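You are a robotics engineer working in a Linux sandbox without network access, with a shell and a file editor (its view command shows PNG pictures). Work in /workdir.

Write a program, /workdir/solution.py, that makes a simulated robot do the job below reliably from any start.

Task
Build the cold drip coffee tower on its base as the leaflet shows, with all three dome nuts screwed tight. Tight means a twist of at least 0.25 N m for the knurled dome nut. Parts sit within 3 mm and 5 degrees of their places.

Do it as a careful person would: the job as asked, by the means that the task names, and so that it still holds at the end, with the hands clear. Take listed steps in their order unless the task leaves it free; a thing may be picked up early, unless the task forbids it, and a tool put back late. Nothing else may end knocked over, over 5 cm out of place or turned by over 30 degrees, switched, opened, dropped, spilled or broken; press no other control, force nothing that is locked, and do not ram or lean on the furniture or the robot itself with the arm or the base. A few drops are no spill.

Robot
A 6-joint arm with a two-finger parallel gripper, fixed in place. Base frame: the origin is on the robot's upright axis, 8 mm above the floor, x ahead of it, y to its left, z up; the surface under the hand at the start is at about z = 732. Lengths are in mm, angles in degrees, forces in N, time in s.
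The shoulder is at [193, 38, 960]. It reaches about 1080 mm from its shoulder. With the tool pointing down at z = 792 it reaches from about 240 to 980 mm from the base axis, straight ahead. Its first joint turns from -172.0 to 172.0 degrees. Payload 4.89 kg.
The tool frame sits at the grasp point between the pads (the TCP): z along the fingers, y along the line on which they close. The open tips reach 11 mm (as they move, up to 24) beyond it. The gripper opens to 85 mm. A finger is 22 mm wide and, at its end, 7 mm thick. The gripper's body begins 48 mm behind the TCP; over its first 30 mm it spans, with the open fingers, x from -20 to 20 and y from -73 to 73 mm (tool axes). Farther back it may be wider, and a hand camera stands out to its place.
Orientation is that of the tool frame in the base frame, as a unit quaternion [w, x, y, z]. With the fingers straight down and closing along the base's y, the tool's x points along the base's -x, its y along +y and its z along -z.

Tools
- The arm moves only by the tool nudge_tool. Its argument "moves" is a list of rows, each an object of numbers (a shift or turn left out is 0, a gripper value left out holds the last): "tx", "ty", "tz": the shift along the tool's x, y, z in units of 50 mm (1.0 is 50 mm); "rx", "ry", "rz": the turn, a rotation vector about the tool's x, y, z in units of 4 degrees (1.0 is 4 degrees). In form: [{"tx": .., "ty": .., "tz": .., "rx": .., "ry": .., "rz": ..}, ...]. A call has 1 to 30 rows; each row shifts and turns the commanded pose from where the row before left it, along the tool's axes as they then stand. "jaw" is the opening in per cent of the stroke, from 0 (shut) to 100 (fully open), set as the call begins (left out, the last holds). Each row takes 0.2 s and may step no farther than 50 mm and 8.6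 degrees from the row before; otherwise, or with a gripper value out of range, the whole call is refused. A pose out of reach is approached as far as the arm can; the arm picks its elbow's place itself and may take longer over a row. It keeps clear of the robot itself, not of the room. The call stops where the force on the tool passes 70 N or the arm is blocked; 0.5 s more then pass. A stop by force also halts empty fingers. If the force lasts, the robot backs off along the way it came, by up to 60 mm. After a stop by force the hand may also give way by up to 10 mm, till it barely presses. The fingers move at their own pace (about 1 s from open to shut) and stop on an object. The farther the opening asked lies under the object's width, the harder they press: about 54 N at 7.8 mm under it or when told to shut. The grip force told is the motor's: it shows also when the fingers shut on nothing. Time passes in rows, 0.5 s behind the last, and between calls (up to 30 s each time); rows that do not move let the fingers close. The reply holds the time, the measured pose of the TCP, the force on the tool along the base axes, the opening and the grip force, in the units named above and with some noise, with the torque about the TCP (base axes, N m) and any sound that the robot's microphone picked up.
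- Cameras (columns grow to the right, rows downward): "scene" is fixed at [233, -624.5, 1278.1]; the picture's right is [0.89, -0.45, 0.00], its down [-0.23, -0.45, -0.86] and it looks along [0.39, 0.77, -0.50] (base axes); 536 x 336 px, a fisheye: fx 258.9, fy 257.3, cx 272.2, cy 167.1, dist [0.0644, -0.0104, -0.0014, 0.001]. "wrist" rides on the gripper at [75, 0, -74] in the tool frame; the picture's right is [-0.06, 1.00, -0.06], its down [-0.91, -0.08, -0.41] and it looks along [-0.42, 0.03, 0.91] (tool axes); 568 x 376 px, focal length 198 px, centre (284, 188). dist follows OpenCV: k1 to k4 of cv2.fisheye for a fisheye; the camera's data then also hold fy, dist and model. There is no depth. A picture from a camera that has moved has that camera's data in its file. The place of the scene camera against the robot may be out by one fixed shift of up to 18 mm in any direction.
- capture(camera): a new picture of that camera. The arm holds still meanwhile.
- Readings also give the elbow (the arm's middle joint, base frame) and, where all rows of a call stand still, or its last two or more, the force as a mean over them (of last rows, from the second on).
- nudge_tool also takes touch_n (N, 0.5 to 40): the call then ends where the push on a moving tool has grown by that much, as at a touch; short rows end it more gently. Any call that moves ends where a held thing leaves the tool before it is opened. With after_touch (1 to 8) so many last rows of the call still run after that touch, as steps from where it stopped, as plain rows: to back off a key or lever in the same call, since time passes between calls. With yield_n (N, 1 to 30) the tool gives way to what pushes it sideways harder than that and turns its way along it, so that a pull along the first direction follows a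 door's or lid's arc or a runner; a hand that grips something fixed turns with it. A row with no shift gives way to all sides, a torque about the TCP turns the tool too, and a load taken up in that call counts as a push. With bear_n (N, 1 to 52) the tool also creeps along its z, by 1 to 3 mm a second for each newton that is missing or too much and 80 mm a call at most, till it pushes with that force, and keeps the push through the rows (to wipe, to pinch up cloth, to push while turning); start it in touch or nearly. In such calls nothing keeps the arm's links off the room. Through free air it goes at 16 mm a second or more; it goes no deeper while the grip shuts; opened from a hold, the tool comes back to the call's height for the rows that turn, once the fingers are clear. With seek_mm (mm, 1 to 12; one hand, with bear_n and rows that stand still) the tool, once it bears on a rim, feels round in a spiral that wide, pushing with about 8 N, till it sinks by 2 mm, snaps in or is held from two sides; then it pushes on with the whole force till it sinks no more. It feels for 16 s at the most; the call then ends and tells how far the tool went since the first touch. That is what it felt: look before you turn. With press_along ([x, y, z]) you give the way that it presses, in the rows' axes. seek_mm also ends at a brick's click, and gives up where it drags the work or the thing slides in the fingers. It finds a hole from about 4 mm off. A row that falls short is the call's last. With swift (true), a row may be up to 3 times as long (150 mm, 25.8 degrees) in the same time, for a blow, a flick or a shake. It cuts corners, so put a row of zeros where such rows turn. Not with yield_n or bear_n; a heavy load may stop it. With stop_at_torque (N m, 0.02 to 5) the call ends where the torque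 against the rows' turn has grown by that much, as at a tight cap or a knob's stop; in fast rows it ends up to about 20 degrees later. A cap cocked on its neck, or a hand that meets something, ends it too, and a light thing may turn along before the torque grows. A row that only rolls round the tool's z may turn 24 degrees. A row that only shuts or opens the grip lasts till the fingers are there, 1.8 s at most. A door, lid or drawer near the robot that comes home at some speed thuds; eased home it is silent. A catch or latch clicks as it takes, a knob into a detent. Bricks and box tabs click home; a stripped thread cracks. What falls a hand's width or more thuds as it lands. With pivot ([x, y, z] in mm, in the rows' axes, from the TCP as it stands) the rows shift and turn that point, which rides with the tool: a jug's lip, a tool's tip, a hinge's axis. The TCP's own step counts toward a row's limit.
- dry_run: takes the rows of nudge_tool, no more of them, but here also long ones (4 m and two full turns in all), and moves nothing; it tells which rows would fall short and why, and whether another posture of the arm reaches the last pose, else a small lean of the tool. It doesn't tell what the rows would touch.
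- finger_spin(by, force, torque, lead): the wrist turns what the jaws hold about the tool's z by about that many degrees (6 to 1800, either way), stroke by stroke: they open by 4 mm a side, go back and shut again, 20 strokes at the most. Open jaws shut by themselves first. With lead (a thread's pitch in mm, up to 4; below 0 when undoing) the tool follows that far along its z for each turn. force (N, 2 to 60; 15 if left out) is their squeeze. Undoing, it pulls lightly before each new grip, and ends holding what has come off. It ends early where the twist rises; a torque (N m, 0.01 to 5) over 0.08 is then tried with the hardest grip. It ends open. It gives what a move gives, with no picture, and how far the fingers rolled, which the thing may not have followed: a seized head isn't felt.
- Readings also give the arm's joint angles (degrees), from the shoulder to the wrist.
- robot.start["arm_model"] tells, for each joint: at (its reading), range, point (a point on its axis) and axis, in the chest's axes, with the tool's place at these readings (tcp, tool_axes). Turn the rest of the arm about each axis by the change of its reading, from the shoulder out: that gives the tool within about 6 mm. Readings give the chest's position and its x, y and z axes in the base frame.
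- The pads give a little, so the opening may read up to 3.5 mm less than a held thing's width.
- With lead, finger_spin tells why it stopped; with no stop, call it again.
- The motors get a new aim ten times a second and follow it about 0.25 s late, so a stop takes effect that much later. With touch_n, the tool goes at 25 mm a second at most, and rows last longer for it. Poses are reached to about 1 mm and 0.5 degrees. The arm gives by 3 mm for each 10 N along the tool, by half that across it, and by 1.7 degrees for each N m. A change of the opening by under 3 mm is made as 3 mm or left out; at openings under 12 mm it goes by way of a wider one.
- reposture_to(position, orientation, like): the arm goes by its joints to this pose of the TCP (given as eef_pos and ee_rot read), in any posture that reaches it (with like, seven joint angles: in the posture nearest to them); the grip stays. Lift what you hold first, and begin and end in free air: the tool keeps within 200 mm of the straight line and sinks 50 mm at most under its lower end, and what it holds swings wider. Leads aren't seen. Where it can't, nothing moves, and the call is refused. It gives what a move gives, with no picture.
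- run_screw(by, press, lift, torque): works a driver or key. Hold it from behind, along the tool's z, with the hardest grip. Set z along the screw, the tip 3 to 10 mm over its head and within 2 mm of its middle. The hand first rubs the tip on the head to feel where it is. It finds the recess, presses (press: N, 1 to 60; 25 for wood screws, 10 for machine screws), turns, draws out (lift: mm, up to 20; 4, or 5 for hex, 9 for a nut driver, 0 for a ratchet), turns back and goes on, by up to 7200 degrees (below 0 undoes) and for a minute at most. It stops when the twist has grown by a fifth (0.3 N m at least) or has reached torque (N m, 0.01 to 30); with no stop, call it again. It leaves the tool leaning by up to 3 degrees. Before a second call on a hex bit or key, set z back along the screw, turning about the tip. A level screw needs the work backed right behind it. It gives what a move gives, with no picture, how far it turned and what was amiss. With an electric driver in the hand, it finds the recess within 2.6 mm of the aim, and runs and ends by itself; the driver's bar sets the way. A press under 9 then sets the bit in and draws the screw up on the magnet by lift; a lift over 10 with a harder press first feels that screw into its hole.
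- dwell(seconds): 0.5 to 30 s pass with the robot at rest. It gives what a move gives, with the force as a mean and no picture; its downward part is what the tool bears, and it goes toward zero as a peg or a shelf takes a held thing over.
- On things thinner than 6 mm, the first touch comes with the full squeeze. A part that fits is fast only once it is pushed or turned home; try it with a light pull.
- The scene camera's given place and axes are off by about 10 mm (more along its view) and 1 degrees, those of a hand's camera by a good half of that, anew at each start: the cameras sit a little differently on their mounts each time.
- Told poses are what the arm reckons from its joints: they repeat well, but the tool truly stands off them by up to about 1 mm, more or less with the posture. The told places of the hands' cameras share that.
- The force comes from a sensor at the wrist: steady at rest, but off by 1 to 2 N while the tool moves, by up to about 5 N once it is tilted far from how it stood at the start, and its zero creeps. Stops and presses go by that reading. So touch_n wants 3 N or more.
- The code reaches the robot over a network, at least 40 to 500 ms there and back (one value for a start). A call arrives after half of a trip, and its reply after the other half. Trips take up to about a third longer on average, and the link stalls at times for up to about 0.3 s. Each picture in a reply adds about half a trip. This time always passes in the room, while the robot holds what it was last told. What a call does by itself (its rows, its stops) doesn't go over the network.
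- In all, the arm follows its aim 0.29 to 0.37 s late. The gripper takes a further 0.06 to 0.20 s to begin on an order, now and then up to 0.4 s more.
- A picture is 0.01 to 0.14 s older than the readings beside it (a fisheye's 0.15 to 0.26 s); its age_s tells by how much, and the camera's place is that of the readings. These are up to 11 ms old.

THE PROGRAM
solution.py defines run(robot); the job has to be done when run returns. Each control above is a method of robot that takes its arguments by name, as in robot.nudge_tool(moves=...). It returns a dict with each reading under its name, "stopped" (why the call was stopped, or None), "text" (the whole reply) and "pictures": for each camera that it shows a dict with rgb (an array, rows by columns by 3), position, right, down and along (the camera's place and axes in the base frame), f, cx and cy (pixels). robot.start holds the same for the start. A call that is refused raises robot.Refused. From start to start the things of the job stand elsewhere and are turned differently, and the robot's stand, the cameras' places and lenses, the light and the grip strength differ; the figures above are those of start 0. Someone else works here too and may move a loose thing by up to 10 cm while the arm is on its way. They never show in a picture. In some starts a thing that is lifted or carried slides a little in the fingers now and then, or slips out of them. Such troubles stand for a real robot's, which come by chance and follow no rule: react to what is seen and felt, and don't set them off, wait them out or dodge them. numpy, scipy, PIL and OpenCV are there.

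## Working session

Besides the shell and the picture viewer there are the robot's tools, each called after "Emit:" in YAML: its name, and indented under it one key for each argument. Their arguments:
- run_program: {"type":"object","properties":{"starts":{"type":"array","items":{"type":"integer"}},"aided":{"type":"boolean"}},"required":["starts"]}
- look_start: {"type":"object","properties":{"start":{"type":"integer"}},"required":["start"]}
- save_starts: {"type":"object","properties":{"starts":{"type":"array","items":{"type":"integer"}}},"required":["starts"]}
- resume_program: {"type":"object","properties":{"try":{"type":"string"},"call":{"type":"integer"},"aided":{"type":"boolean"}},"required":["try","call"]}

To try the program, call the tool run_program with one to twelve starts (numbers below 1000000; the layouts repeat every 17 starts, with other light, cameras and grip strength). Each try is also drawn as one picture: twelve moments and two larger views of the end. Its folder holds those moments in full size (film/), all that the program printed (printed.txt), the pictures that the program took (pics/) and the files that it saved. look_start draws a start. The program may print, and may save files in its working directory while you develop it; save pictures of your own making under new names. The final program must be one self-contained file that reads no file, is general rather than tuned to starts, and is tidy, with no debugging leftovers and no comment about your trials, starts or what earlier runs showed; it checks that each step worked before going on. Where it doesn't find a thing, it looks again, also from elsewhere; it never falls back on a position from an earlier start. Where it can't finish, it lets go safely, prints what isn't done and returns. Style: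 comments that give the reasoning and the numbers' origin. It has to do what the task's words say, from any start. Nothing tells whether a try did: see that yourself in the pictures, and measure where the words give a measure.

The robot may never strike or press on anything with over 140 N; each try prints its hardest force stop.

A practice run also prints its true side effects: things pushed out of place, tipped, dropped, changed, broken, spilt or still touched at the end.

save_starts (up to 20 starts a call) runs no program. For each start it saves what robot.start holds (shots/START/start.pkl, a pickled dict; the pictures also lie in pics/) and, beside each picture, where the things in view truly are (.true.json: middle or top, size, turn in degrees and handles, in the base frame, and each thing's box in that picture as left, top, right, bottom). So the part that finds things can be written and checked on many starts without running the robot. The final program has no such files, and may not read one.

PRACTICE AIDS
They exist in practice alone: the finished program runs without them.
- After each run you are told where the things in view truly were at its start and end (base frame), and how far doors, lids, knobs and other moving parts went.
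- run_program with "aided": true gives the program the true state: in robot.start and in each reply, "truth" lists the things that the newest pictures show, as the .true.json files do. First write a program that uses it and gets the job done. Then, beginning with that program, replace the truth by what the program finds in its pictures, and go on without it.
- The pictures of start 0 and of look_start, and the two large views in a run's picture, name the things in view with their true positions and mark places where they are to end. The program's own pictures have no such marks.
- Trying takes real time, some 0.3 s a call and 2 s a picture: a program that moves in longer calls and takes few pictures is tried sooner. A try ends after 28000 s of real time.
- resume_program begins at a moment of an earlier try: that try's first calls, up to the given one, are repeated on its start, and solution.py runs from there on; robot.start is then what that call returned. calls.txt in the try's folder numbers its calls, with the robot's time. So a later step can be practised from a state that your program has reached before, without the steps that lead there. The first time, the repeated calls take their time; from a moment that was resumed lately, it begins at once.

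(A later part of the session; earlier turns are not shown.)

```bash
cd /workdir && wc -l src/*.py && cat src/a_shapes.py
```

```text
  227 src/a_shapes.py
  346 src/b_vision.py
  188 src/c_arm.py
  523 src/d_job.py
  442 src/e_work.py
   98 src/z_dev.py
 1824 total
"""Builds the cold drip coffee tower in the order of its leaflet.

Everything is found with the wrist camera, whose mount is first calibrated from
the pictures themselves. The kit's parts are turned shapes of known proportions,
so their rims and outlines are fitted to the edges in the pictures: on the bench,
in the fingers and on the tower. Lengths are in mm, angles in degrees.
"""
import functools
import itertools

import cv2
import numpy as np
from scipy.optimize import least_squares
from scipy.spatial.transform import Rotation

UP = np.array([0.0, 0.0, 1.0])


def unit(v):
    return v / (np.linalg.norm(v, axis=-1, keepdims=True) + 1e-12)


def turn(vector):
    """Rotation matrix of a rotation vector."""
    return Rotation.from_rotvec(vector, degrees=True).as_matrix()


def turn_vector(matrix):
    return Rotation.from_matrix(matrix).as_rotvec(degrees=True)


def level(bearing):
    """Level unit vector(s) at a bearing from the x axis."""
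    a = np.radians(bearing)
    return np.stack([np.cos(a), np.sin(a), 0 * a], -1)


def bearing_of(v):
    return np.degrees(np.arctan2(v[1], v[0]))


def wrap(angle, period=360):
    return (angle + period / 2) % period - period / 2


def apart(a, b):
    """Distance as seen from above."""
    return float(np.hypot(a[0] - b[0], a[1] - b[1]))


# --------------------------------------------------------------------------
# The kit. Sizes are triangulated from close pictures and hold for a base plate
# 160 mm across; the whole kit is scaled by what the plate measures.
# --------------------------------------------------------------------------

ROD_CIRCLE = 66.0
ROD_TOP = 203.5
SPOKES = level(np.array([0.0, 120.0, 240.0]))


def hidden(points, eye, tubes):
    """Which points lie behind upright tubes (x, y, inner r, outer r, z0, z1)."""
    way = unit(eye - points)
    start = (points + 0.7 * way)[:, None]
    x, y, inner, outer, z0, z1 = tubes.T
    rise = np.where(np.abs(way[:, 2:]) < 1e-6, 1e-6, way[:, 2:])
    ta, tb = (z0 + 0.2 - start[..., 2]) / rise, (z1 - 0.2 - start[..., 2]) / rise
    t0, t1 = np.maximum(np.minimum(ta, tb), 0), np.maximum(ta, tb)
    t1 = np.minimum(t1, np.linalg.norm(eye - points, axis=1)[:, None])
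    dx, dy = start[..., 0] - x, start[..., 1] - y
    wx, wy = way[:, :1], way[:, 1:2]
    nearest = np.clip(-(dx * wx + dy * wy) / (wx ** 2 + wy ** 2 + 1e-12), t0, t1)
    r0, r1, least = (np.hypot(dx + t * wx, dy + t * wy) for t in (t0, t1, nearest))
    return ((t1 > t0) & (least < outer - 0.2) & (np.maximum(r0, r1) > inner + 0.2)).any(1)


class Shape:
    """A part about its own upright axis, with z = 0 at its foot.

    hub describes what lies round that axis, spoke what lies round each of the
    three rod places. Each has rims (r, z); walls (r, z0, z1) and balls (r, z)
    whose outline shows; and tubes (inner r, outer r, z0, z1), opaque or of glass.
    """

    def __init__(self, name, height, radius, hub, spoke=None, arm_edges=()):
        self.name, self.height, self.radius = name, height, radius
        self.round = spoke is None
        groups = [(np.zeros(3), hub)]
        if spoke:
            groups += [(ROD_CIRCLE * s, spoke) for s in SPOKES]

        def gather(key, width):
            rows = [(*at[:2], *row) for at, group in groups for row in group.get(key, ())]
            return np.array(rows, float).reshape(-1, width + 2)

        self.rims, self.walls = gather("rims", 2), gather("walls", 3)
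        self.balls, self.tubes = gather("balls", 2), gather("tubes", 4)
        self.bulk = np.vstack([self.tubes, gather("glass", 4)])
        points, tangents = [], []
        for x, y, r, z in self.rims:
            out = level(np.linspace(0, 360, int(np.clip(2.5 * r, 16, 72)), endpoint=False))
            points.append([x, y, z] + r * out)
            tangents.append(np.cross(UP, out))
        for along, (start, end, side, z) in itertools.product(SPOKES, arm_edges):
            run = np.linspace(start, end, 7)[:, None] * along
            points.append(run + side * np.cross(UP, along) + z * UP)
            tangents.append(np.tile(along, (7, 1)))
        self.points, self.tangents = np.vstack(points), np.vstack(tangents)

    def outline(self, eye):
        """Points and tangents of the edges that such an eye sees."""
        points, tangents = [self.points], [self.tangents]
        for x, y, r, z0, z1 in self.walls:
            distance = apart(eye, (x, y))
            if distance > 1.3 * r:
                heights = np.arange(z0 + 1.5, z1, 3.0)[:, None] * UP
                for side in np.degrees(np.arccos(r / distance)) * np.array([-1, 1]):
                    out = level(bearing_of(eye - [x, y, 0]) + side)
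                    points.append([x, y, 0] + r * out + heights)
                    tangents.append(np.tile(UP, (len(heights), 1)))
        for x, y, r, z in self.balls:
            sight = unit(eye - [x, y, z])
            out = turn(np.arange(0, 360, 10.0)[:, None] * sight) @ unit(np.cross(sight, UP))
            points.append([x, y, z] + r * out)
            tangents.append(np.cross(sight, out))
        points, tangents = np.vstack(points), np.vstack(tangents)
        seen = ~hidden(points, eye, self.tubes)
        return points[seen], tangents[seen]


BASE = Shape(
    "base", ROD_TOP, 80,
    dict(rims=[(80, 0), (80, 10.5), (29, 20), (33, 20)],
         tubes=[(0, 80, 0, 12), (29, 33, 12, 20)]),
    dict(rims=[(8.9, 105), (2.7, ROD_TOP)], walls=[(9, 12, 105), (4, 105, 202)],
         tubes=[(0, 9, 12, 105), (0, 4, 105, ROD_TOP)]))
FLASK = Shape(
    "flask", 66, 28,
    dict(rims=[(28, 3), (25, 3), (28, 40), (25, 40), (18.5, 54), (15.5, 54), (18.5, 66),
               (15.5, 66)],
         walls=[(28, 0, 40), (18.5, 54, 66)], glass=[(25, 28, 0, 46), (15.5, 18.5, 46, 66)]))
SHELF = Shape(
    "shelf", 12, 78,
    dict(rims=[(22.6, 11.2), (22.6, 1), (36, 12), (36, 0)], tubes=[(22.6, 36, 0, 12)]),
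    dict(rims=[(4.9, 11), (12, 12), (12, 0)], walls=[(12, 0, 12)], tubes=[(5.7, 12, 0, 12)]),
    arm_edges=[(38, 55, -8, 12), (38, 55, 8, 12)])
CYLINDER = Shape(
    "coffee cylinder", 56, 27,
    dict(rims=[(22, 3), (27, 33), (27, 38), (21.9, 38), (22, 56), (19, 56)],
         walls=[(22, 0, 33), (22, 38, 56)], tubes=[(22, 27, 33, 38)], glass=[(19, 22, 0, 56)]))
FILTER = Shape(
    "ceramic filter", 74, 18,
    dict(rims=[(18, 0), (18, 6), (2, 74)], walls=[(18, 0, 6), (3.5, 6, 71)],
         tubes=[(0, 18, 0, 6), (0, 3.5, 6, 74)]))
SPREADER = Shape(
    "drip spreader", 18, 23.5,
    dict(rims=[(23.4, 6), (23.4, 18), (20.4, 18), (20.4, 9), (4.2, 9)], walls=[(23.4, 6, 18)],
         tubes=[(15, 18.4, 0, 6), (4.2, 23.4, 6, 9), (20.4, 23.4, 9, 18)]))
PILLAR = Shape(
    "pillar", 60, 11,
    dict(rims=[(11, 0), (11, 60), (4.8, 59), (4.8, 1)], walls=[(11, 0, 60)],
         tubes=[(5.7, 11, 0, 60), (0, 10, 2, 58)]))
NUT = Shape(
    "dome nut", 22.5, 12.3,
    dict(rims=[(4.2, 0), (12.3, 0), (12.1, 15), (10, 15)], walls=[(12.2, 0, 15)],
         balls=[(10.4, 12.1)], tubes=[(0, 12.3, 0, 15), (0, 7.5, 15, 19), (0, 1, 19, 22.5)]))
VESSEL = Shape(
    "water vessel", 75, 29,
    dict(rims=[(22, 0), (29, 12), (29, 17), (26, 17), (29, 75), (26, 75)],
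         walls=[(22, 0, 12), (29, 12, 75)],
         tubes=[(0, 22, 0, 12), (0, 29, 12, 17)], glass=[(26, 29, 17, 75)]))
LID = Shape(
    "lid", 28, 30,
    dict(rims=[(30, 6), (30, 9), (28.2, 11.3), (7.7, 11.3), (9, 26), (7, 28)],
         walls=[(8.4, 15, 22)], tubes=[(0, 25.4, 0, 6), (0, 30, 6, 9), (0, 28, 9, 11.3),
                                       (0, 7.7, 11.3, 28)]))

LEAFLET_ORDER = [FLASK, SHELF, CYLINDER, FILTER, SPREADER, PILLAR, PILLAR, PILLAR, SHELF,
                 NUT, NUT, NUT, VESSEL, LID]


class Body:
    """A shape at a place (its foot), with its axes and scale."""

    def __init__(self, shape, place, axes, scale):
        self.shape, self.scale = shape, scale
        self.place, self.axes = np.array(place, float), np.array(axes, float)

    def outward(self, points):
        return self.place + self.scale * np.asarray(points, float) @ self.axes.T

    def inward(self, points):
        return (points - self.place) @ self.axes / self.scale

    @property
    def middle(self):
        return self.outward(UP * self.shape.height / 2)

    @property
    def top(self):
        return self.posts()[:, 3].max()

    @property
    def lean(self):
        return np.degrees(np.arccos(np.clip(self.axes[2, 2], -1, 1)))

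    def moved(self, shift=(0, 0, 0), by=(0, 0, 0), grow=0.0, about=None):
        about, rotation = self.place if about is None else about, turn(by)
        return Body(self.shape, about + rotation @ (self.place - about) + shift,
                    rotation @ self.axes, self.scale + grow)

    def posts(self):
        """Upright cylinders (x, y, radius, top) that cover the body."""
        rows, slant = [], np.sin(np.radians(self.lean))
        for x, y, _, r, z0, z1 in self.shape.bulk:
            for z in np.linspace(z1, z0, (self.lean > 5) + 1 + int((z1 - z0) * slant / 8)):
                at = self.outward([x, y, z])
                rows.append((at[0], at[1], r * self.scale, at[2] + r * self.scale * slant))
        return np.array(rows)


def resting(shape, place, scale, lean=0, bearing=0):
    """A body on the bench with its middle over place, its top leaning towards a bearing."""
    axes = turn(bearing * UP) @ turn([0, lean, 0])
    lowest = (shape.bulk[:, 4:] * axes[2, 2] + shape.bulk[:, 3:4] * axes[2, 0]).min()
    foot = -axes[:, 2] * [1, 1, 0] * shape.height / 2 - lowest * UP
    return Body(shape, place + scale * foot, axes, scale)
```

```bash
cd /workdir && cat src/b_vision.py
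```

```text
# --------------------------------------------------------------------------
# The hand's outline. The fingers are four-bar links, 57 mm long from a pivot
# 12.7 mm off the middle and 80 mm behind the TCP, which gives the data sheet's
# tips: 11 mm beyond the TCP when open, 24 mm when shut.
# --------------------------------------------------------------------------

def tip_reach(opening):
    return 11 + 0.96 * (np.sqrt(57.15 ** 2 - (opening / 2 - 5.1) ** 2) - 43.2)


def hand_bars(opening):
    """The hand as bars in the tool frame: (end, end, half thickness, half width in x)."""
    tip, half = tip_reach(opening), opening / 2
    joint = (half + 7.6, tip - 47.5)
    elbow = (joint[0] + 17.5, joint[1] - 7)
    crank = (np.interp(opening, [0, 21, 51, 85], [58, 61, 64, 64]), -67 - 0.27 * opening)
    sides = [((half + 3.5, tip), (half + 3.5, tip - 38), 3.5, 11),
             ((half + 9, tip - 6), (half + 9, tip - 44), 4.5, 8),
             ((joint[0], joint[1] + 6), (12.7, -85), 6, 19.5),
             (joint, (elbow[0] + 4, elbow[1]), 6, 13.5),
             (elbow, (crank[0], crank[1] - 6), 6, 13.5),
             ((12, -50), (12, -110), 14, 20), ((32, -70), (32, -110), 12, 20)]
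    return [(np.array([0, side * a[0], a[1]]), np.array([0, side * b[0], b[1]]), thick, wide)
            for side in (-1, 1) for a, b, thick, wide in sides]


def bar_points(a, b, thick, wide, spacing):
    """Points on a bar's faces."""
    across = unit(np.cross(b - a, [1.0, 0, 0]))
    spans = (np.linalg.norm(b - a), 2 * thick, 2 * wide)
    grid = np.stack(np.meshgrid(*[np.linspace(-1, 1, 2 + int(s / spacing)) for s in spans]), -1)
    grid = grid[np.abs(grid).max(-1) == 1]
    return (a + b) / 2 + grid @ np.array([(b - a) / 2, thick * across, [wide, 0, 0]])


@functools.cache
def hand_points(opening):
    """The whole hand, with the camera on +x, the box on -x and the wrist behind."""
    blocks = [((88, 0, -88), (88, 0, -125), 18, 22), ((52, 0, -108), (52, 0, -135), 10, 15),
              ((-46, 0, -88), (-46, 0, -128), 18, 11)]
    bars = hand_bars(opening) + [(np.array(a, float), np.array(b, float), t, w)
                                 for a, b, t, w in blocks]
    wrist = [39 * level(np.arange(0, 360, 10.0)) - z * UP for z in range(108, 200, 15)]
    return np.vstack([bar_points(*bar, 6) for bar in bars] + wrist)


# --------------------------------------------------------------------------
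# Pictures
# --------------------------------------------------------------------------

class Mount:
    """How the wrist camera truly sits: a shift and a turn in its told axes."""

    def __init__(self):
        self.error = np.zeros(6)
        self.known = False


class View:
    """One wrist picture with the tool's pose and opening at that moment."""

    def __init__(self, picture, mount, tcp, tool, opening):
        self.rgb, self.f, self.mount = picture["rgb"], picture["f"], mount
        self.tcp, self.tool, self.opening = tcp, tool, opening
        # cx, cy count from the picture's corner; pixel indices from its first pixel's middle.
        self.centre = np.array([picture["cx"], picture["cy"]]) - 0.5
        axes = np.array([picture[k] for k in ("right", "down", "along")], float).T
        self.told_axes = Rotation.from_matrix(axes).as_matrix()
        self.told_eye = np.array(picture["position"], float)
        # Colour slopes relative to the local brightness, in units of the picture's own
        # grain, so that neither the light nor the camera's noise sets a threshold.
        smooth = cv2.GaussianBlur(self.rgb.astype(np.float32), (0, 0), 0.6)
        light = np.sqrt(cv2.GaussianBlur(smooth.mean(2), (0, 0), 4) + 15)[..., None]
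        self.dx, self.dy = cv2.Scharr(smooth, -1, 1, 0) / light, cv2.Scharr(smooth, -1, 0, 1) / light
        grain = np.percentile(np.sqrt((self.dx ** 2 + self.dy ** 2).sum(2)), 50)
        self.dx /= grain
        self.dy /= grain
        self.apply_mount()

    def apply_mount(self):
        self.eye = self.told_eye + self.told_axes @ self.mount.error[:3]
        self.axes = self.told_axes @ turn(self.mount.error[3:])
        self.level = None
        covered = np.zeros(self.rgb.shape[:2], np.uint8)
        for bar in hand_bars(self.opening):
            corners = self.pixels(self.tcp + bar_points(*bar, 1e3) @ self.tool.T)
            cv2.fillConvexPoly(covered, cv2.convexHull(corners.round().astype(np.int32)), 1)
        margin = 7 if self.mount.known else 31
        self.free = cv2.dilate(covered, np.ones((margin, margin), np.uint8)) == 0
        self.free[:3] = self.free[-3:] = self.free[:, :3] = self.free[:, -3:] = False

    def pixels(self, points):
        local = (points - self.eye) @ self.axes
        return self.centre + self.f * local[..., :2] / np.maximum(local[..., 2:], 5.0)

    def shows(self, pixels):
        """Whether pixels lie in the picture and off the fingers."""
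        at = np.clip(pixels.round(), 0, np.array(self.free.shape[::-1]) - 1).astype(int)
        return self.free[at[..., 1], at[..., 0]]

    def slopes(self, pixels, normals):
        """Strength of the colour slope across and along lines, for rows of pixels."""
        at = pixels.astype(np.float32)
        dx, dy = (cv2.remap(d, at, None, cv2.INTER_LINEAR) for d in (self.dx, self.dy))
        nx, ny = normals[..., :1].astype(np.float32), normals[..., 1:].astype(np.float32)
        across, along = dx * nx + dy * ny, dx * ny - dy * nx
        return (np.sqrt(np.einsum("...i,...i", across, across)),
                np.sqrt(np.einsum("...i,...i", along, along)))

    def level_edges(self):
        """Per pixel: the edge there, taken as level, by the cosine and sine of twice its
        bearing (times its worth), and whether the pixel shows the room at all."""
        if self.level is None:
            xx, yy, xy = ((a * b).sum(2) for a, b in
                          ((self.dx, self.dx), (self.dy, self.dy), (self.dx, self.dy)))
            angle, power = 0.5 * np.arctan2(2 * xy, xx - yy), np.hypot(2 * xy, xx - yy)
            v, u = np.indices(angle.shape)
            nx, ny = np.cos(angle), np.sin(angle)
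            nz = -(nx * (u - self.centre[0]) + ny * (v - self.centre[1])) / self.f
            normal = np.dstack([nx, ny, nz]) @ self.axes.T
            twice = 2 * np.arctan2(normal[..., 1], normal[..., 0])
            worth = power / (power + 5) * self.free
            self.level = np.dstack([worth * np.cos(twice), worth * np.sin(twice),
                                    self.free]).astype(np.float32)
        return self.level

    def edges_of(self, body, others=()):
        """The body's visible edge points, and their normals in the picture."""
        points, tangents = body.shape.outline(body.inward(self.eye))
        points, tangents = body.outward(points), tangents @ body.axes.T
        pixels = self.pixels(points)
        seen = self.shows(pixels)
        for other in others:
            seen &= ~hidden(other.inward(points), other.inward(self.eye), other.shape.bulk)
        run = unit(self.pixels(points + 0.1 * tangents) - pixels)
        return points[seen], (run[:, ::-1] * [1, -1])[seen], seen.mean()


def edge_worth(across, along):
    """0 to 1: how surely there is an edge in the expected direction. It saturates early,
    so that the faint rims of glass count nearly as much as those of dark wood."""
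    clean = np.maximum(across - 1.5 * along, 0) ** 2
    return clean / (clean + 3.0)


def match(body, views, shifts=np.zeros((1, 3)), others=()):
    """Share of the body's edges that the views show, for each shift of the body."""
    total, count = np.zeros(len(shifts)), 0.0
    for view in views:
        points, normals, share = view.edges_of(body, others)
        if len(points) < 25:
            continue
        step = 1 + len(points) * len(shifts) // 60000
        points, normals = points[::step], normals[::step]
        weight = share / np.sum((view.eye - body.middle) ** 2)
        worth = edge_worth(*view.slopes(view.pixels(points + shifts[:, None]), normals))
        total += weight * worth.mean(1)
        count += weight
    return total / count if count else total


def slide(body, views, span, step, others=(), ways=np.eye(3)[:2]):
    """The body at its best match on a grid of shifts in a plane, and that match."""
    ticks = np.arange(-span, span + step / 2, step)
    shifts = np.stack(np.meshgrid(ticks, ticks), -1).reshape(-1, 2) @ ways
    scores = match(body, views, shifts, others)
    return body.moved(shifts[scores.argmax()]), scores.max()


def fit(body, views, doubt, others=(), frame=np.eye(3), about=None, widths=(2, 1.5, 1, 1)):
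    """Draws the body's edges onto the nearest edges of the views.

    doubt holds how far off the body may be: three shifts and three turns (about
    a point, in the axes of frame) and the scale; a zero pins that freedom.
    widths are the search widths in pixels, round by round.
    """
    doubt = np.array(doubt, float)
    free = np.flatnonzero(doubt)
    change = np.zeros(7)

    def changed(x):
        return body.moved(frame @ x[:3], frame @ x[3:6], x[6], about)

    for width in widths:
        now = changed(change)
        nudged = [changed(change + 1e-3 * np.eye(7)[k]) for k in free]
        offsets = np.arange(-2 * width - 0.5, 2 * width + 0.6, 0.5)
        rates, gaps, worths = [], [], []
        for view in views:
            points, normals, _ = view.edges_of(now, others)
            if len(points) < 10:
                continue
            pixels, rows = view.pixels(points), np.arange(len(points))
            across, along = view.slopes(pixels[:, None] + offsets[:, None] * normals[:, None],
                                        normals[:, None])
            across = cv2.GaussianBlur(across, (3, 1), 0)
            before, here, after = across[:, :-2], across[:, 1:-1], across[:, 2:]
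            worth = edge_worth(here, along[:, 1:-1]) * ((here >= before) & (here > after))
            best = (worth * np.exp(-0.5 * (offsets[1:-1] / width) ** 2)).argmax(1)
            a, b, c = before[rows, best], here[rows, best], after[rows, best]
            gaps.append(offsets[1:-1][best] + 0.25 * (c - a) / np.maximum(2 * b - a - c, 1e-6))
            worths.append(worth[rows, best])
            local = now.inward(points)
            rates.append(np.stack([((view.pixels(n.outward(local)) - pixels) * normals).sum(1)
                                   for n in nudged], 1) / 1e-3)
        if not gaps:
            break
        rate, gap, worth = np.vstack(rates), np.concatenate(gaps), np.concatenate(worths)
        step = np.zeros(len(free))
        for _ in range(6):
            weight = worth / (1 + ((gap - rate @ step) / (0.4 * width)) ** 2)
            step = np.linalg.solve(rate.T @ (rate * weight[:, None]) + np.diag(doubt[free] ** -2),
                                   rate.T @ (weight * gap) - change[free] / doubt[free] ** 2)
        change[free] += step
    return changed(change)


def feature_tracks(views):
    """Spots that show in three views or more: (view, track, direction in the camera)."""
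    sift = cv2.SIFT_create(contrastThreshold=0.015, enable_precise_upscale=True)
    spots = []
    for view in views:
        keys, looks = sift.detectAndCompute(cv2.cvtColor(view.rgb, cv2.COLOR_RGB2GRAY),
                                            view.free.astype(np.uint8))
        small = [i for i, key in enumerate(keys) if key.size < 8]  # large blobs have no sharp place
        flat = (np.array([keys[i].pt for i in small]).reshape(-1, 2) - view.centre) / view.f
        spots.append((np.c_[flat, np.ones(len(flat))], looks[small] if small else None))
    parent = {}

    def root(spot):
        while parent.setdefault(spot, spot) != spot:
            spot = parent[spot]
        return spot

    for i, j in itertools.combinations(range(len(views)), 2):
        if min(len(spots[i][0]), len(spots[j][0])) < 8:
            continue
        pairs = [a for a, b in cv2.BFMatcher().knnMatch(spots[i][1], spots[j][1], 2)
                 if a.distance < 0.7 * b.distance]
        for pair in pairs if len(pairs) >= 8 else ():
            a, b = spots[i][0][pair.queryIdx], spots[j][0][pair.trainIdx]
            normal = unit(np.cross(views[i].axes @ a, views[j].axes @ b))
            # Rays to one spot miss each other by no more than twice the mount's error.
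            if abs(normal @ (views[j].eye - views[i].eye)) < (2 if views[i].mount.known else 22):
                parent[root((i, *a))] = root((j, *b))
    tracks = {}
    for spot in list(parent):
        tracks.setdefault(root(spot), []).append(spot)
    sound = [t for t in tracks.values() if 3 <= len(t) == len({spot[0] for spot in t})]
    rows = np.array([(k, *spot) for k, track in enumerate(sound) for spot in track]).reshape(-1, 5)
    return rows[:, 1].astype(int), rows[:, 0].astype(int), rows[:, 2:]


def room_spots(views, calibrate=False):
    """The well-seen spots in the room. To calibrate, the mount's error is adjusted till the
    rays to each spot meet; that needs views with large turns and tilts between them."""
    mount = views[0].mount
    seen_in, track, direction = feature_tracks(views)
    if len(track) < 60:
        return np.zeros((0, 3))
    told_axes = np.array([v.told_axes for v in views])[seen_in]
    told_eyes = np.array([v.told_eye for v in views])[seen_in]

    def triangulate(error):
        axes, eyes = told_axes @ turn(error[3:]), told_eyes + told_axes @ error[:3]
        rays = unit(np.einsum("nij,nj->ni", axes, direction))
        weight = np.ones(len(rays))
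        for _ in range(2):
            off_ray = (np.eye(3) - rays[:, :, None] * rays[:, None]) * weight[:, None, None]
            a, b = np.zeros((track.max() + 1, 3, 3)), np.zeros((track.max() + 1, 3, 1))
            np.add.at(a, track, off_ray)
            np.add.at(b, track, off_ray @ eyes[..., None])
            spots = np.linalg.solve(a + 1e-12 * np.eye(3), b)[track, :, 0]
            local = np.einsum("nji,nj->ni", axes, spots - eyes)
            weight = (300 / np.maximum(np.linalg.norm(local, axis=1), 50)) ** 2
        return spots, views[0].f * (local[:, :2] / np.maximum(local[:, 2:], 20) - direction[:, :2])

    good = np.ones(len(track), bool)
    for limit in (3, 1.5, 1) if mount.known else (9, 3, 1.5):
        if calibrate:
            mount.error = least_squares(lambda e: triangulate(e)[1][good].ravel(), mount.error,
                                        loss="cauchy", f_scale=limit / 3, max_nfev=12).x
        spots, misses = triangulate(mount.error)
        worst = np.zeros(track.max() + 1)
        np.maximum.at(worst, track, np.linalg.norm(misses, axis=1))
        good = worst[track] < limit
        if good.sum() < 30:
            return np.zeros((0, 3))
    mount.known = True
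    for view in views:
        view.apply_mount()
    return np.unique(spots[good & (np.bincount(track)[track] > 3)], axis=0)


class Chart:
    """A level grid over the bench, on which the edges of all views are laid together."""

    def __init__(self, views, centre, span, step):
        self.views, self.step = views, step
        self.corner = np.array(centre[:2]) - span
        self.size = int(2 * span / step) + 1
        self.fields = {}

    def laid(self, view, image, z, how=cv2.INTER_LINEAR):
        lens = np.array([[view.f, 0, view.centre[0]], [0, view.f, view.centre[1]], [0, 0, 1]])
        grid = np.c_[self.step * np.eye(3)[:, :2], np.r_[self.corner, z] - view.eye]
        return cv2.warpPerspective(image, lens @ view.axes.T @ grid, (self.size, self.size),
                                   flags=how | cv2.WARP_INVERSE_MAP)

    def field(self, z):
        """Edges at one height, as the cosine and sine of twice their direction. Edges that
        truly lie at this height add up over the views; all others blur out."""
        if z not in self.fields:
            total = np.zeros((3, self.size, self.size), np.float32)
            ticks = np.arange(self.size, dtype=np.float32) * self.step
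            for view in self.views:
                x, y, h = (np.r_[self.corner, z] - view.eye).astype(np.float32)
                nearness = h * h / ((ticks + x) ** 2 + (ticks[:, None] + y) ** 2 + h * h) ** 2
                total += self.laid(view, view.level_edges(), z).transpose(2, 0, 1) * nearness
            self.fields[z] = total[:2] / (total[2] + 0.1 * total[2].max())
        return self.fields[z]

    def rings(self, rims):
        """For each grid point, how well level circles (x, y, r, z) about it show."""
        score, length = 0, 0
        for z in np.unique(rims[:, 3]):
            here = rims[rims[:, 3] == z]
            half = int((np.hypot(here[:, 0], here[:, 1]) + here[:, 2]).max() / self.step) + 3
            gy, gx = np.mgrid[-half:half + 1, -half:half + 1] * self.step
            kernel = 0
            for x, y, r, _ in here:
                out = gx - x + 1j * (gy - y)
                band = np.exp(-((np.abs(out) - r) / self.step) ** 2)
                kernel, length = kernel + band * np.exp(2j * np.angle(out)), length + band.sum()
            for part, plane in zip((kernel.real, kernel.imag), self.field(z)):
                score = score + cv2.filter2D(plane, -1, part.astype(np.float32),
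                                             borderType=cv2.BORDER_CONSTANT)
        return score / length

    def peaks(self, score, count, spacing):
        window = np.ones((2 * int(spacing / self.step) + 1,) * 2, np.uint8)
        at = np.argwhere((score == cv2.dilate(score, window)) & (score > 0))
        at = at[np.argsort(-score[tuple(at.T)])[:count]]
        return self.corner + self.step * at[:, ::-1]
```

```bash
cd /workdir && cat src/c_arm.py
```

```text
# --------------------------------------------------------------------------
# The arm
# --------------------------------------------------------------------------

class Setback(Exception):
    """A step did not work out; the job looks again and tries anew."""


def hand(heading, tilt=0.0):
    """Tool axes with the camera looking towards heading and the fingers leaning that way."""
    return turn(heading * UP) @ turn([0, -tilt, 0]) @ np.diag([-1.0, 1, -1])


def heading_of(tool):
    return bearing_of(np.cross(tool[:, 1], UP) - tool[:, 0])


def gap(points, radii, posts):
    """Least distance from balls to upright posts (x, y, radius, top), told up to 40 mm."""
    reach = np.max(radii) + 40
    low, high = points.min(0) - reach, points.max(0) + reach
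    posts = posts[(posts[:, :2] + posts[:, 2:3] > low[:2]).all(1)
                  & (posts[:, :2] - posts[:, 2:3] < high[:2]).all(1) & (posts[:, 3] > low[2])]
    least = 40.0
    for x, y, radius, top in posts:
        out = np.sqrt((points[:, 0] - x) ** 2 + (points[:, 1] - y) ** 2) - radius
        over = points[:, 2] - top
        distance = np.where((out > 0) & (over > 0), np.sqrt(out ** 2 + over ** 2),
                            np.maximum(out, over))
        least = min(least, (distance - radii).min())
    return least


class Arm:
    """Moves the tool between poses (TCP, axes) in the base frame and keeps its readings."""

    STROKE = 85.1
    LINK_RADIUS = 50  # the forearm and the wrist's housings measure 40, but have corners

    def __init__(self, robot):
        self.robot, self.mount = robot, Mount()
        self.read(robot.start)
        self.aim = self.pose
        model = robot.start["arm_model"]
        points, axes = np.array(model["point"]), np.array(model["axis"])
        self.shoulder = points[0] + robot.start["chest position"]
        self.sideways = (points[6] - points[0]) @ axes[1]
        self.upper, self.fore = (np.linalg.norm(np.cross(points[b] - points[a], axes[1]))
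                                 for a, b in ((1, 3), (3, 4)))
        self.wrist = abs((points[6] - points[5]) @ axes[5])
        self.hand = (model["tcp"] - points[5]) @ axes[6]
        self.roll_limit = model["range"][6][1]

    def read(self, reply):
        w, x, y, z = reply["ee_rot"]
        self.tcp, self.tool = np.array(reply["eef_pos"]), Rotation.from_quat([x, y, z, w]).as_matrix()
        self.opening, self.reply = reply["opening"], reply
        return reply

    @property
    def pose(self):
        return self.tcp, self.tool

    def bearing(self, place):
        return bearing_of(place - self.shoulder)

    def joints(self, tcp, tool):
        """The bearing of the arm's plane, and the wrist's three corners from the hand back."""
        last = tcp - self.hand * tool[:, 2]
        plane = self.bearing(last) - np.degrees(
            np.arcsin(min(1, self.sideways / apart(last, self.shoulder))))
        left = level(plane + 90)
        middle = last - self.wrist * unit(np.cross(tool[:, 2], left))
        return plane, last, middle, middle - self.sideways * left

    def spare(self, tcp, tool):
        """How much farther the elbow could stretch at a pose."""
        return self.upper + self.fore - np.linalg.norm(self.joints(tcp, tool)[3] - self.shoulder)

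    def roll(self, tcp, tool):
        """The hand's heading against the arm's plane."""
        return wrap(heading_of(tool) - self.joints(tcp, tool)[0])

    def reaches(self, tcp, tool, spare=6):
        _, last, middle, _ = self.joints(tcp, tool)
        last_joint = bearing_of((middle - last) @ tool)
        return self.spare(tcp, tool) >= spare and abs(last_joint) < self.roll_limit - 10

    def drawn_in(self, tcp, tool, spare=6):
        """The pose, taken towards the robot as far as is needed to reach it."""
        inward = -level(self.bearing(tcp))
        for _ in range(20):
            short = spare - self.spare(tcp, tool)
            if short <= 0:
                break
            tcp = tcp + inward * (short + 0.1)
        return tcp, tool

    def links(self, tcp, tool):
        """Points along the wrist and the forearm, which ends 67 mm past the wrist's first axis."""
        plane, last, middle, first = self.joints(tcp, tool)
        span = min(np.linalg.norm(first - self.shoulder), self.upper + self.fore)
        out, left = unit(first - self.shoulder), level(plane + 90)
        along = (span ** 2 + self.upper ** 2 - self.fore ** 2) / (2 * span)
        elbow = (self.shoulder + along * out
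                 + np.sqrt(max(self.upper ** 2 - along ** 2, 0)) * np.cross(out, left))
        pieces = [(elbow, first + 30 * unit(first - elbow), 20), (first - 20 * left, middle, 9),
                  (middle, last, 6), (last - 20 * tool[:, 2], last + 50 * tool[:, 2], 5)]
        return np.vstack([np.linspace(a, b, n) for a, b, n in pieces])

    def between(self, start, end, shares):
        """Poses on the direct way, which bends round the robot. The hand turns the way round
        that its last joint allows."""
        (p0, r0), (p1, r1) = start, end
        h0, sweep = heading_of(r0), wrap(self.bearing(p1) - self.bearing(p0)) * UP
        p0, p1 = p0 - self.shoulder, turn(-sweep) @ (p1 - self.shoulder)
        swing = (self.roll(*end) - self.roll(*start)
                 + wrap(self.joints(*end)[0] - self.joints(*start)[0]))
        lean0, lean1 = turn(-h0 * UP) @ r0, turn(-(h0 + swing) * UP) @ r1
        change = turn_vector(lean0.T @ lean1)
        return [(self.shoulder + turn(s * sweep) @ (p0 + s * (p1 - p0)),
                 turn((h0 + s * swing) * UP) @ lean0 @ turn(s * change)) for s in shares]

    def line(self, start, end, step=36.0):
        """One pose for each row of a direct move, with short rows to start and to stop."""
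        poses = self.between(start, end, np.linspace(0, 1, 5))
        angle = sum(np.linalg.norm(turn_vector(a[1].T @ b[1])) for a, b in zip(poses, poses[1:]))
        need = max(np.linalg.norm(end[0] - start[0]) / step, angle / 7.5)
        paces = [0.35] + [1] * int(np.ceil(max(need - 0.7, 0))) + [0.35]
        return self.between(start, end, np.cumsum(paces) / sum(paces))

    def follow(self, poses, opening=None, loaded=False, **options):
        """Sets the jaws, runs through poses, a row each, and rests; returns why it stopped, if so."""
        poses = [self.aim] * (1 if opening is None else 2) + list(poses)
        poses.append(poses[-1])
        if opening is not None:
            options["jaw"] = float(np.clip(100 * opening / self.STROKE, 0, 100))
        for first in range(0, len(poses) - 1, 30):
            batch, rows = poses[first:first + 31], []
            for (tcp, tool), (next_tcp, next_tool) in zip(batch, batch[1:]):
                step = np.r_[(next_tcp - tcp) @ tool / 50, turn_vector(tool.T @ next_tool) / 4]
                rows.append(dict(zip(("tx", "ty", "tz", "rx", "ry", "rz"), step.round(6).tolist())))
            reply = self.read(self.robot.nudge_tool(moves=rows, **options))
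            if reply["stopped"] or not loaded and np.linalg.norm(self.tcp - batch[-1][0]) > 15:
                self.aim = self.pose
                return reply["stopped"] or "the arm fell short"
        # Rows count from the commanded pose, which is not told. The joints stick by half a
        # millimetre either way, so it is taken to lie between what was asked and what is read,
        # unless a load bends the arm.
        self.aim = self.between(poses[-1], self.pose, [0 if loaded else 0.5])[0]
        return None

    def go(self, pose, step=30.0, **options):
        return self.follow(self.line(self.aim, pose, step), **options)

    def settle(self, tcp, tool):
        """Repeats a move till it ends within the 1 mm and 0.5 degrees by which moves scatter."""
        for _ in range(4):
            if (np.linalg.norm(tcp - self.tcp) < 0.7
                    and np.linalg.norm(turn_vector(tool.T @ self.tool)) < 0.4):
                break
            self.go((tcp, tool))

    def feel(self, pose, step, force=5.0):
        """Goes straight to a pose in rows of that length; tells what stopped it, if anything."""
        count = 1 + int(np.linalg.norm(pose[0] - self.tcp) / step)
        return self.follow(self.between(self.aim, pose, np.arange(1, count + 1) / count), touch_n=force)

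    def jaws(self, opening):
        self.follow([], opening)

    @property
    def side(self):
        """The hand's heading, counted from the bearing at which it stands."""
        return wrap(heading_of(self.aim[1]) - self.bearing(self.tcp))

    def twirl(self, tcp, side, pace, **options):
        """Rolls the upright hand to that side, by pace a row, while it goes to tcp."""
        count = int(np.ceil(abs(side - self.side) / pace)) or 1
        places = np.linspace(self.aim[0], tcp, count + 1)[1:]
        headings = self.bearing(self.tcp) + np.linspace(self.side, side, count + 1)[1:]
        return self.follow(zip(places, map(hand, headings)), swift=pace > 8, **options)

    def look(self):
        picture = self.robot.capture(camera="wrist")["pictures"]["wrist"]
        return View(picture, self.mount, self.tcp, self.tool, self.opening)
```

```bash
cd /workdir && sed -n 1,290p src/d_job.py
```

```text
# --------------------------------------------------------------------------
# Telling the parts from the neighbouring kits' look-alikes
# --------------------------------------------------------------------------

# Bounds on logarithms of: brightness against the bench; red/green and green/blue
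# against the grey base plate; and the spread of the brightness round the part.
WALNUT = [(-1.3, -0.15), (0.1, 0.5), (0.05, 0.6), (0, 0.2)]
BRASS = [(-0.9, 0.5), (0.02, 0.4), (0.28, 3), (0, 0.3)]
DOMED_BRASS = [(-1.8, -0.3), (0.1, 0.5), (0.55, 3), (0.17, 1)]
PALE = [(-0.45, 0.9), (-0.07, 0.06), (-0.1, 0.2), (0, 0.22)]
CLEAR = [(-0.35, 0.12), (-0.08, 0.06), (0, 0.28), (0, 0.13)]
# The circle (r, z) on each part where its material shows from above.
MATERIALS = {FLASK: (12, 30, CLEAR), SHELF: (29, 12, WALNUT), CYLINDER: (24.5, 38, BRASS),
             FILTER: (11, 6, PALE), SPREADER: (17, 9, PALE), PILLAR: (8, 60, WALNUT),
             NUT: (7, 19, DOMED_BRASS), VESSEL: (16, 17, BRASS), LID: (19, 11.3, WALNUT)}


def tones(body, views, r, z):
    """Log colours round a circle on a body: views by points by channels."""
    found = []
    for view in views:
        pixels = view.pixels(body.outward(r * level(np.arange(0, 360, 20.0)) + z * UP))
        if view.shows(pixels).all():
            found.append(cv2.remap(view.rgb, pixels[None].astype(np.float32), None,
                                   cv2.INTER_LINEAR)[0])
    return np.log(np.array(found, float) + 8)


def plainly_seen(body, views, others):
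    """Whether close views show a body. Two thirds of a part's edges show as a rule, under half
    for glass and the filter's steel stem, a little less in a single view or on a fallen part,
    and a tenth to a quarter where there is no part. A plain thumb nut has 0.4 of a dome nut's."""
    least = {FLASK: 0.25, VESSEL: 0.33, FILTER: 0.33, NUT: 0.46}.get(body.shape, 0.4)
    return match(body, views, others=others)[0] > least * (0.75 if len(views) < 2 or body.lean > 45 else 1)


def best_views(views, place, count):
    showing = [v for v in views if v.shows(v.pixels(place))]
    return sorted(showing, key=lambda v: np.linalg.norm(v.eye - place))[:count]


# --------------------------------------------------------------------------
# Grips and seats
# --------------------------------------------------------------------------

# Where the pads take each part, the better way first: its width there, how low they may reach
# and where that band ends. They reach as low as the tower allows, as parts may slide.
# The shelf's ring is 13.4 mm thick, but the flat inner pad meets the hollow with its edges,
# which makes 16.3 mm; the shelf's second band is an eye.
BANDS = {FLASK: [(56, 22, 40), (37, 55, 66)], SHELF: [(16.3, 1.5, 12), (24, 1.5, 12)],
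         CYLINDER: [(44, 40, 56)], FILTER: [(7, 56, 72)], SPREADER: [(47, 2, 18)],
         PILLAR: [(22, 28, 60)], NUT: [(24.4, 2, 15)], VESSEL: [(58, 42, 75)],
         LID: [(18, 13, 28)]}

# How a part can come to rest after a fall: the lean of its axis, its width between the pads,
# and how far from its foot they take it, so that they miss the bench as it is stood up again.
FALLEN = {FLASK: [(90, 56, 25), (180, 56, 25)], SHELF: [],
          CYLINDER: [(81, 54, 35.5), (106, 54, 35.5), (180, 54, 35.5)], FILTER: [(102, 7, 26)],
          SPREADER: [(90, 47, 17.5), (180, 47, 9)], PILLAR: [(90, 22, 30)], NUT: [(90, 24.4, 17.5)],
          VESSEL: [(90, 58, 35), (180, 58, 35)], LID: [(140, 60, 7.5), (180, 60, 7.5)]}

# Heights over the bench for each step of the leaflet: where the part's foot first meets the
# tower, and where it comes to rest.
SEATS = [(20, 14), (ROD_TOP, 105.7), (117.7, 84), (140, 87), (160, 134),
         *[(ROD_TOP, 117.7)] * 3, (ROD_TOP, 177.7), *[(ROD_TOP, 189.7)] * 3, (189.7, 175.7),
         (250.7, 244.4)]
# How far the fingers may lean; a negative tilt has the camera on the upper side.
TILTS = (0, 2, 4, 6, 8, 11, 14, 18, 22, 26, 30, 35, 40, 45, -15, -22, -30, -38, -45, -52, -60)
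PITCH = 1.25  # the rods are M8
SLEEVE = (18, 60, 85)  # the band on a rod's thick foot, where leaning pads miss the shelf
TIGHT = 0.33  # N m: the 0.25 asked for, and four times the scatter of a reading


class Grip:
    """A hold on a part: the tool's pose, and the width between the pads."""

    def __init__(self, body, band, heading, tilt, spot=(0, 0, 0), skew=0):
        self.width, lowest, highest = np.array(band) * body.scale
        self.heading, self.tilt, self.skew, self.tool = heading, tilt, skew, hand(heading, tilt)
        # A leaning pad, 22 mm wide, reaches lowest with one corner. The middle of its level
        # chord, a little higher up, goes on the spot, so that shutting does not shift the part.
        slope, height = np.tan(np.radians(abs(tilt) + 1e-6)), min(highest - lowest, 11)
        ahead = min(height / slope, 22 * np.hypot(1, slope) - height * slope)
        way = -1 if tilt < 0 else 1
        corner = body.outward(spot) + lowest * UP - way * level(heading) * (ahead - height * slope) / 2
        self.tcp = corner - 11 * way * self.tool[:, 0] - tip_reach(self.width) * self.tool[:, 2]

    @property
    def pose(self):
        return self.tcp, self.tool


def carried(body, start, end):
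    """Where a held body is after the tool has gone from one pose to another."""
    rotation = end[1] @ start[1].T
    return Body(body.shape, end[0] + rotation @ (body.place - start[0]), rotation @ body.axes,
                body.scale)


def carried_pose(pose, old, new):
    """A pose that goes along with a body."""
    rotation = new.axes @ old.axes.T
    return new.place + rotation @ (pose[0] - old.place), rotation @ pose[1]


def pitching_pose(body, pose, goal):
    """The tool's pose that makes a body, now held at pose, that goal, with the pads still level."""
    if body.shape.round:
        across = body.axes.T @ pose[1][:, 1]
        body = body.moved(by=wrap(bearing_of(across) - 90, 180) * body.axes[:, 2])
    return carried_pose(pose, body, goal)


def setting_pose(body, pose, goal, heading):
    """The tool's pose that stands a body, now held at pose, at goal, near that heading."""
    swing = np.cross(body.axes[:, 2], UP)
    rotation = turn(unit(swing) * body.lean)
    spin = wrap(heading - heading_of(rotation @ pose[1]))
    if not body.shape.round:
        spin += wrap(bearing_of(goal.axes[:, 0]) - bearing_of(rotation @ body.axes[:, 0]) - spin, 120)
    rotation = turn(spin * UP) @ rotation
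    return goal.place + rotation @ (pose[0] - body.place), rotation @ pose[1]


def raised(pose, height):
    return pose[0] + height * UP, pose[1]


def lowest_point(pose, opening):
    return pose[0][2] + (hand_points(round(opening)) @ pose[1][2]).min()


# --------------------------------------------------------------------------
# The job
# --------------------------------------------------------------------------

class Job:
    BENCH = 740  # the task gives 732, and the robot's stand differs by about 1 cm

    def __init__(self, robot):
        self.arm = Arm(robot)
        self.base = self.rods = None
        self.built, self.loose = [], []
        self.strangers = np.zeros((0, 4))  # posts over whatever else stands on the bench
        self.held = None  # the body in the fingers, and the tool's pose at which it is so
        self.vacated = None  # where that body stood
        self.first_views, self.first_found = [], []  # the bench as it was before the work began
        self.rejected = []  # what was taken for a part, but did not bear a close look
        self.bad_grips = []  # (width, tilt) of those with which the present step failed
        self.bite = 5  # how far under a nut's width the jaws are set
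        self.doubts = []
        self.bench_tone = self.grey_tone = None

    # ---- keeping clear ----

    def posts(self, but=None):
        bodies = [b for b in [self.base] + self.built + self.loose if b is not None and b is not but]
        return np.vstack([self.strangers] + [b.posts() for b in bodies])

    def clearance(self, pose, opening, posts):
        """Room round the hand; that round the arm counts less, as no force stop guards it."""
        tcp, tool = pose
        return min(gap(tcp + hand_points(round(opening)) @ tool.T, 0, posts),
                   0.7 * gap(self.arm.links(tcp, tool), Arm.LINK_RADIUS, posts))

    def in_hand(self, pose=None):
        return carried(*self.held, pose or self.arm.pose)

    def route(self, start, end, opening):
        """Rows from pose to pose: direct if that is short and clear, else up, over and down."""
        arm, posts = self.arm, self.posts()

        def room(pose):
            least = self.clearance(pose, opening, posts)
            if self.held:
                least = min(least, gap(self.in_hand(pose).outward(self.held[0].shape.points), 0, posts))
            return least

        enough = min(20, room(start) - 1, room(end) - 1)
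        spare = min(6, arm.spare(*start), arm.spare(*end))
        ways = [[]] if apart(start[0], end[0]) < 60 else []
        top = max(start[0][2], end[0][2])
        for aside, rise in itertools.product((0, 90, -90), (0, 50, 110, 180, 250)):
            ways.append([(np.r_[p[:2], top + rise] + aside * level(arm.bearing(p) + 90) * (p[2] < top), r)
                         for p, r in (start, end)])
            if aside:
                ways[-1] = [raised(start, 30)] + ways[-1] + [raised(end, 30)]
        best = (-np.inf, None)
        for way in ways:
            corners, rows = [start] + way + [end], []
            for a, b in zip(corners, corners[1:]):
                if np.linalg.norm(a[0] - b[0]) > 0.01 or not way or not np.allclose(a[1], b[1]):
                    rows += [arm.drawn_in(*pose, spare) for pose in arm.line(a, b, 30)]
            least = np.inf
            for before, pose in zip([start] + rows, rows):
                # Away from its ends, where it runs fast, a way has to leave more room.
                far = min(np.linalg.norm(pose[0] - start[0]), np.linalg.norm(pose[0] - end[0])) > 110
                halfway = arm.between(before, pose, [0.5])[0]
                least = min(least, min(room(pose), room(halfway)) - (20 if far else enough))
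                if least < best[0]:
                    break
            if least >= 0:
                return rows
            if least > best[0]:
                best = (least, rows)
        if best[0] < 3 - max(enough, 8):
            raise Setback("no clear way")
        return best[1]

    def travel(self, pose):
        stopped = self.arm.follow(self.route(self.arm.aim, pose, self.arm.opening))
        if stopped:
            raise Setback("stopped on the way: " + stopped)

    # ---- finding things ----

    def lookout(self, pose):
        """The pose, raised till the hand is well clear of everything."""
        posts = self.posts()
        for rise in range(0, 300, 10):
            higher = self.arm.drawn_in(*raised(pose, rise))
            if self.clearance(higher, self.arm.opening, posts) > 18:
                break
        return higher

    def view_from(self, tcp, tool):
        self.travel(self.lookout((tcp, tool)))
        return self.arm.look()

    def over_bench(self, bearing, distance, height, twist=0):
        """A picture from high enough to pass over the leaflets, which stand 260 mm tall."""
        place = self.arm.shoulder + distance * level(bearing)
        return self.view_from(np.r_[place[:2], self.BENCH + height], hand(bearing + twist))

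    def spot_base(self, views):
        """Where the base's plate and ring show best, each view on its own, and how well."""
        total = 0
        for view in views:
            chart = Chart([view], self.arm.shoulder, 1200, 4.0)
            score = np.max([chart.rings(np.array([[0, 0, 80 * k, self.BENCH + 10]]))
                            + 0.5 * chart.rings(np.array([[0, 0, 31 * k, self.BENCH + 18]]))
                            for k in (0.9, 0.95, 1, 1.05, 1.1)], 0)
            # Before calibration the views disagree by about 10 mm.
            spread = cv2.dilate(np.maximum(score, 0) ** 2, np.ones((5, 5)))
            total = total + cv2.GaussianBlur(spread, (0, 0), 1.5)
        return np.r_[chart.peaks(total, 1, 60)[0], self.BENCH], total.max()

    def bench_views(self, centre, spread=1.0):
        """Two rows of pictures over the kit. The twists move the fingers' blind spots about."""
        return [self.over_bench(self.arm.bearing(centre) + spread * side, 640 + spread * out, 300, twist)
                for side, out, twist in ((-32, -140, 0), (-16, -140, 25), (0, -140, -25),
                                         (16, -140, 25), (32, -140, 0), (30, 140, -20),
                                         (15, 140, 20), (-15, 140, -20), (-30, 140, 20))]

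    def base_views(self, centre):
        """Pictures from all round the base: large turns and tilts show the mount's error."""
        views = []
        for side, tilt in ((-130, 0), (-70, 0), (-50, 30), (0, 30), (50, 30), (0, 0), (70, 0), (130, 0)):
            heading = self.arm.bearing(centre) + side
            views.append(self.view_from(centre + 290 * UP - 3 * tilt * level(heading), hand(heading, tilt)))
        return views

    def measure_base(self, views, centre):
        chart, trials = Chart(views, centre, 115, 1.5), []
        for z, k in itertools.product(self.BENCH + np.arange(-32, 33, 4), np.arange(0.86, 1.15, 0.02)):
            score = chart.rings(np.array([[0, 0, 80 * k, z + 8], [0, 0, 29 * k, z + 20],
                                          [0, 0, 33 * k, z + 20]]))
            trials.append((score.max(), k, *chart.peaks(score, 1, 10)[0], z))
        _, scale, *place = max(trials)
        base = max((Body(BASE, place, turn(a * UP), scale) for a in range(0, 120, 2)),
                   key=lambda b: match(b, views)[0])
        return fit(base, views, (5, 5, 5, 0, 0, 5, 0.05), widths=(4, 3, 2, 2, 1.5, 1, 1))

    def find_base(self):
        """Searches the bench for the base and calibrates the camera; returns the views."""
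        views = []
        for bearings in ((25, -5, -35, -65), (-95, -50, -20, 10, 55, 85)):
            views += [self.over_bench(bearing, 620, 390) for bearing in bearings]
            centre, score = self.spot_base(views)
            if score < 0.6:  # the base scores 1 to 2, other round things under 0.5
                continue
            views += self.bench_views(centre) + self.base_views(centre)
            if min(len(room_spots(views, calibrate=True)) for _ in range(2)) < 20:
                continue
            base = self.measure_base(views[-8:], centre)
            if match(base, views[-8:])[0] > 0.5:
                # The farthest rod first, so that the camera never hangs over a finished one.
                self.rods = np.array(sorted(ROD_CIRCLE * SPOKES, reverse=True,
```

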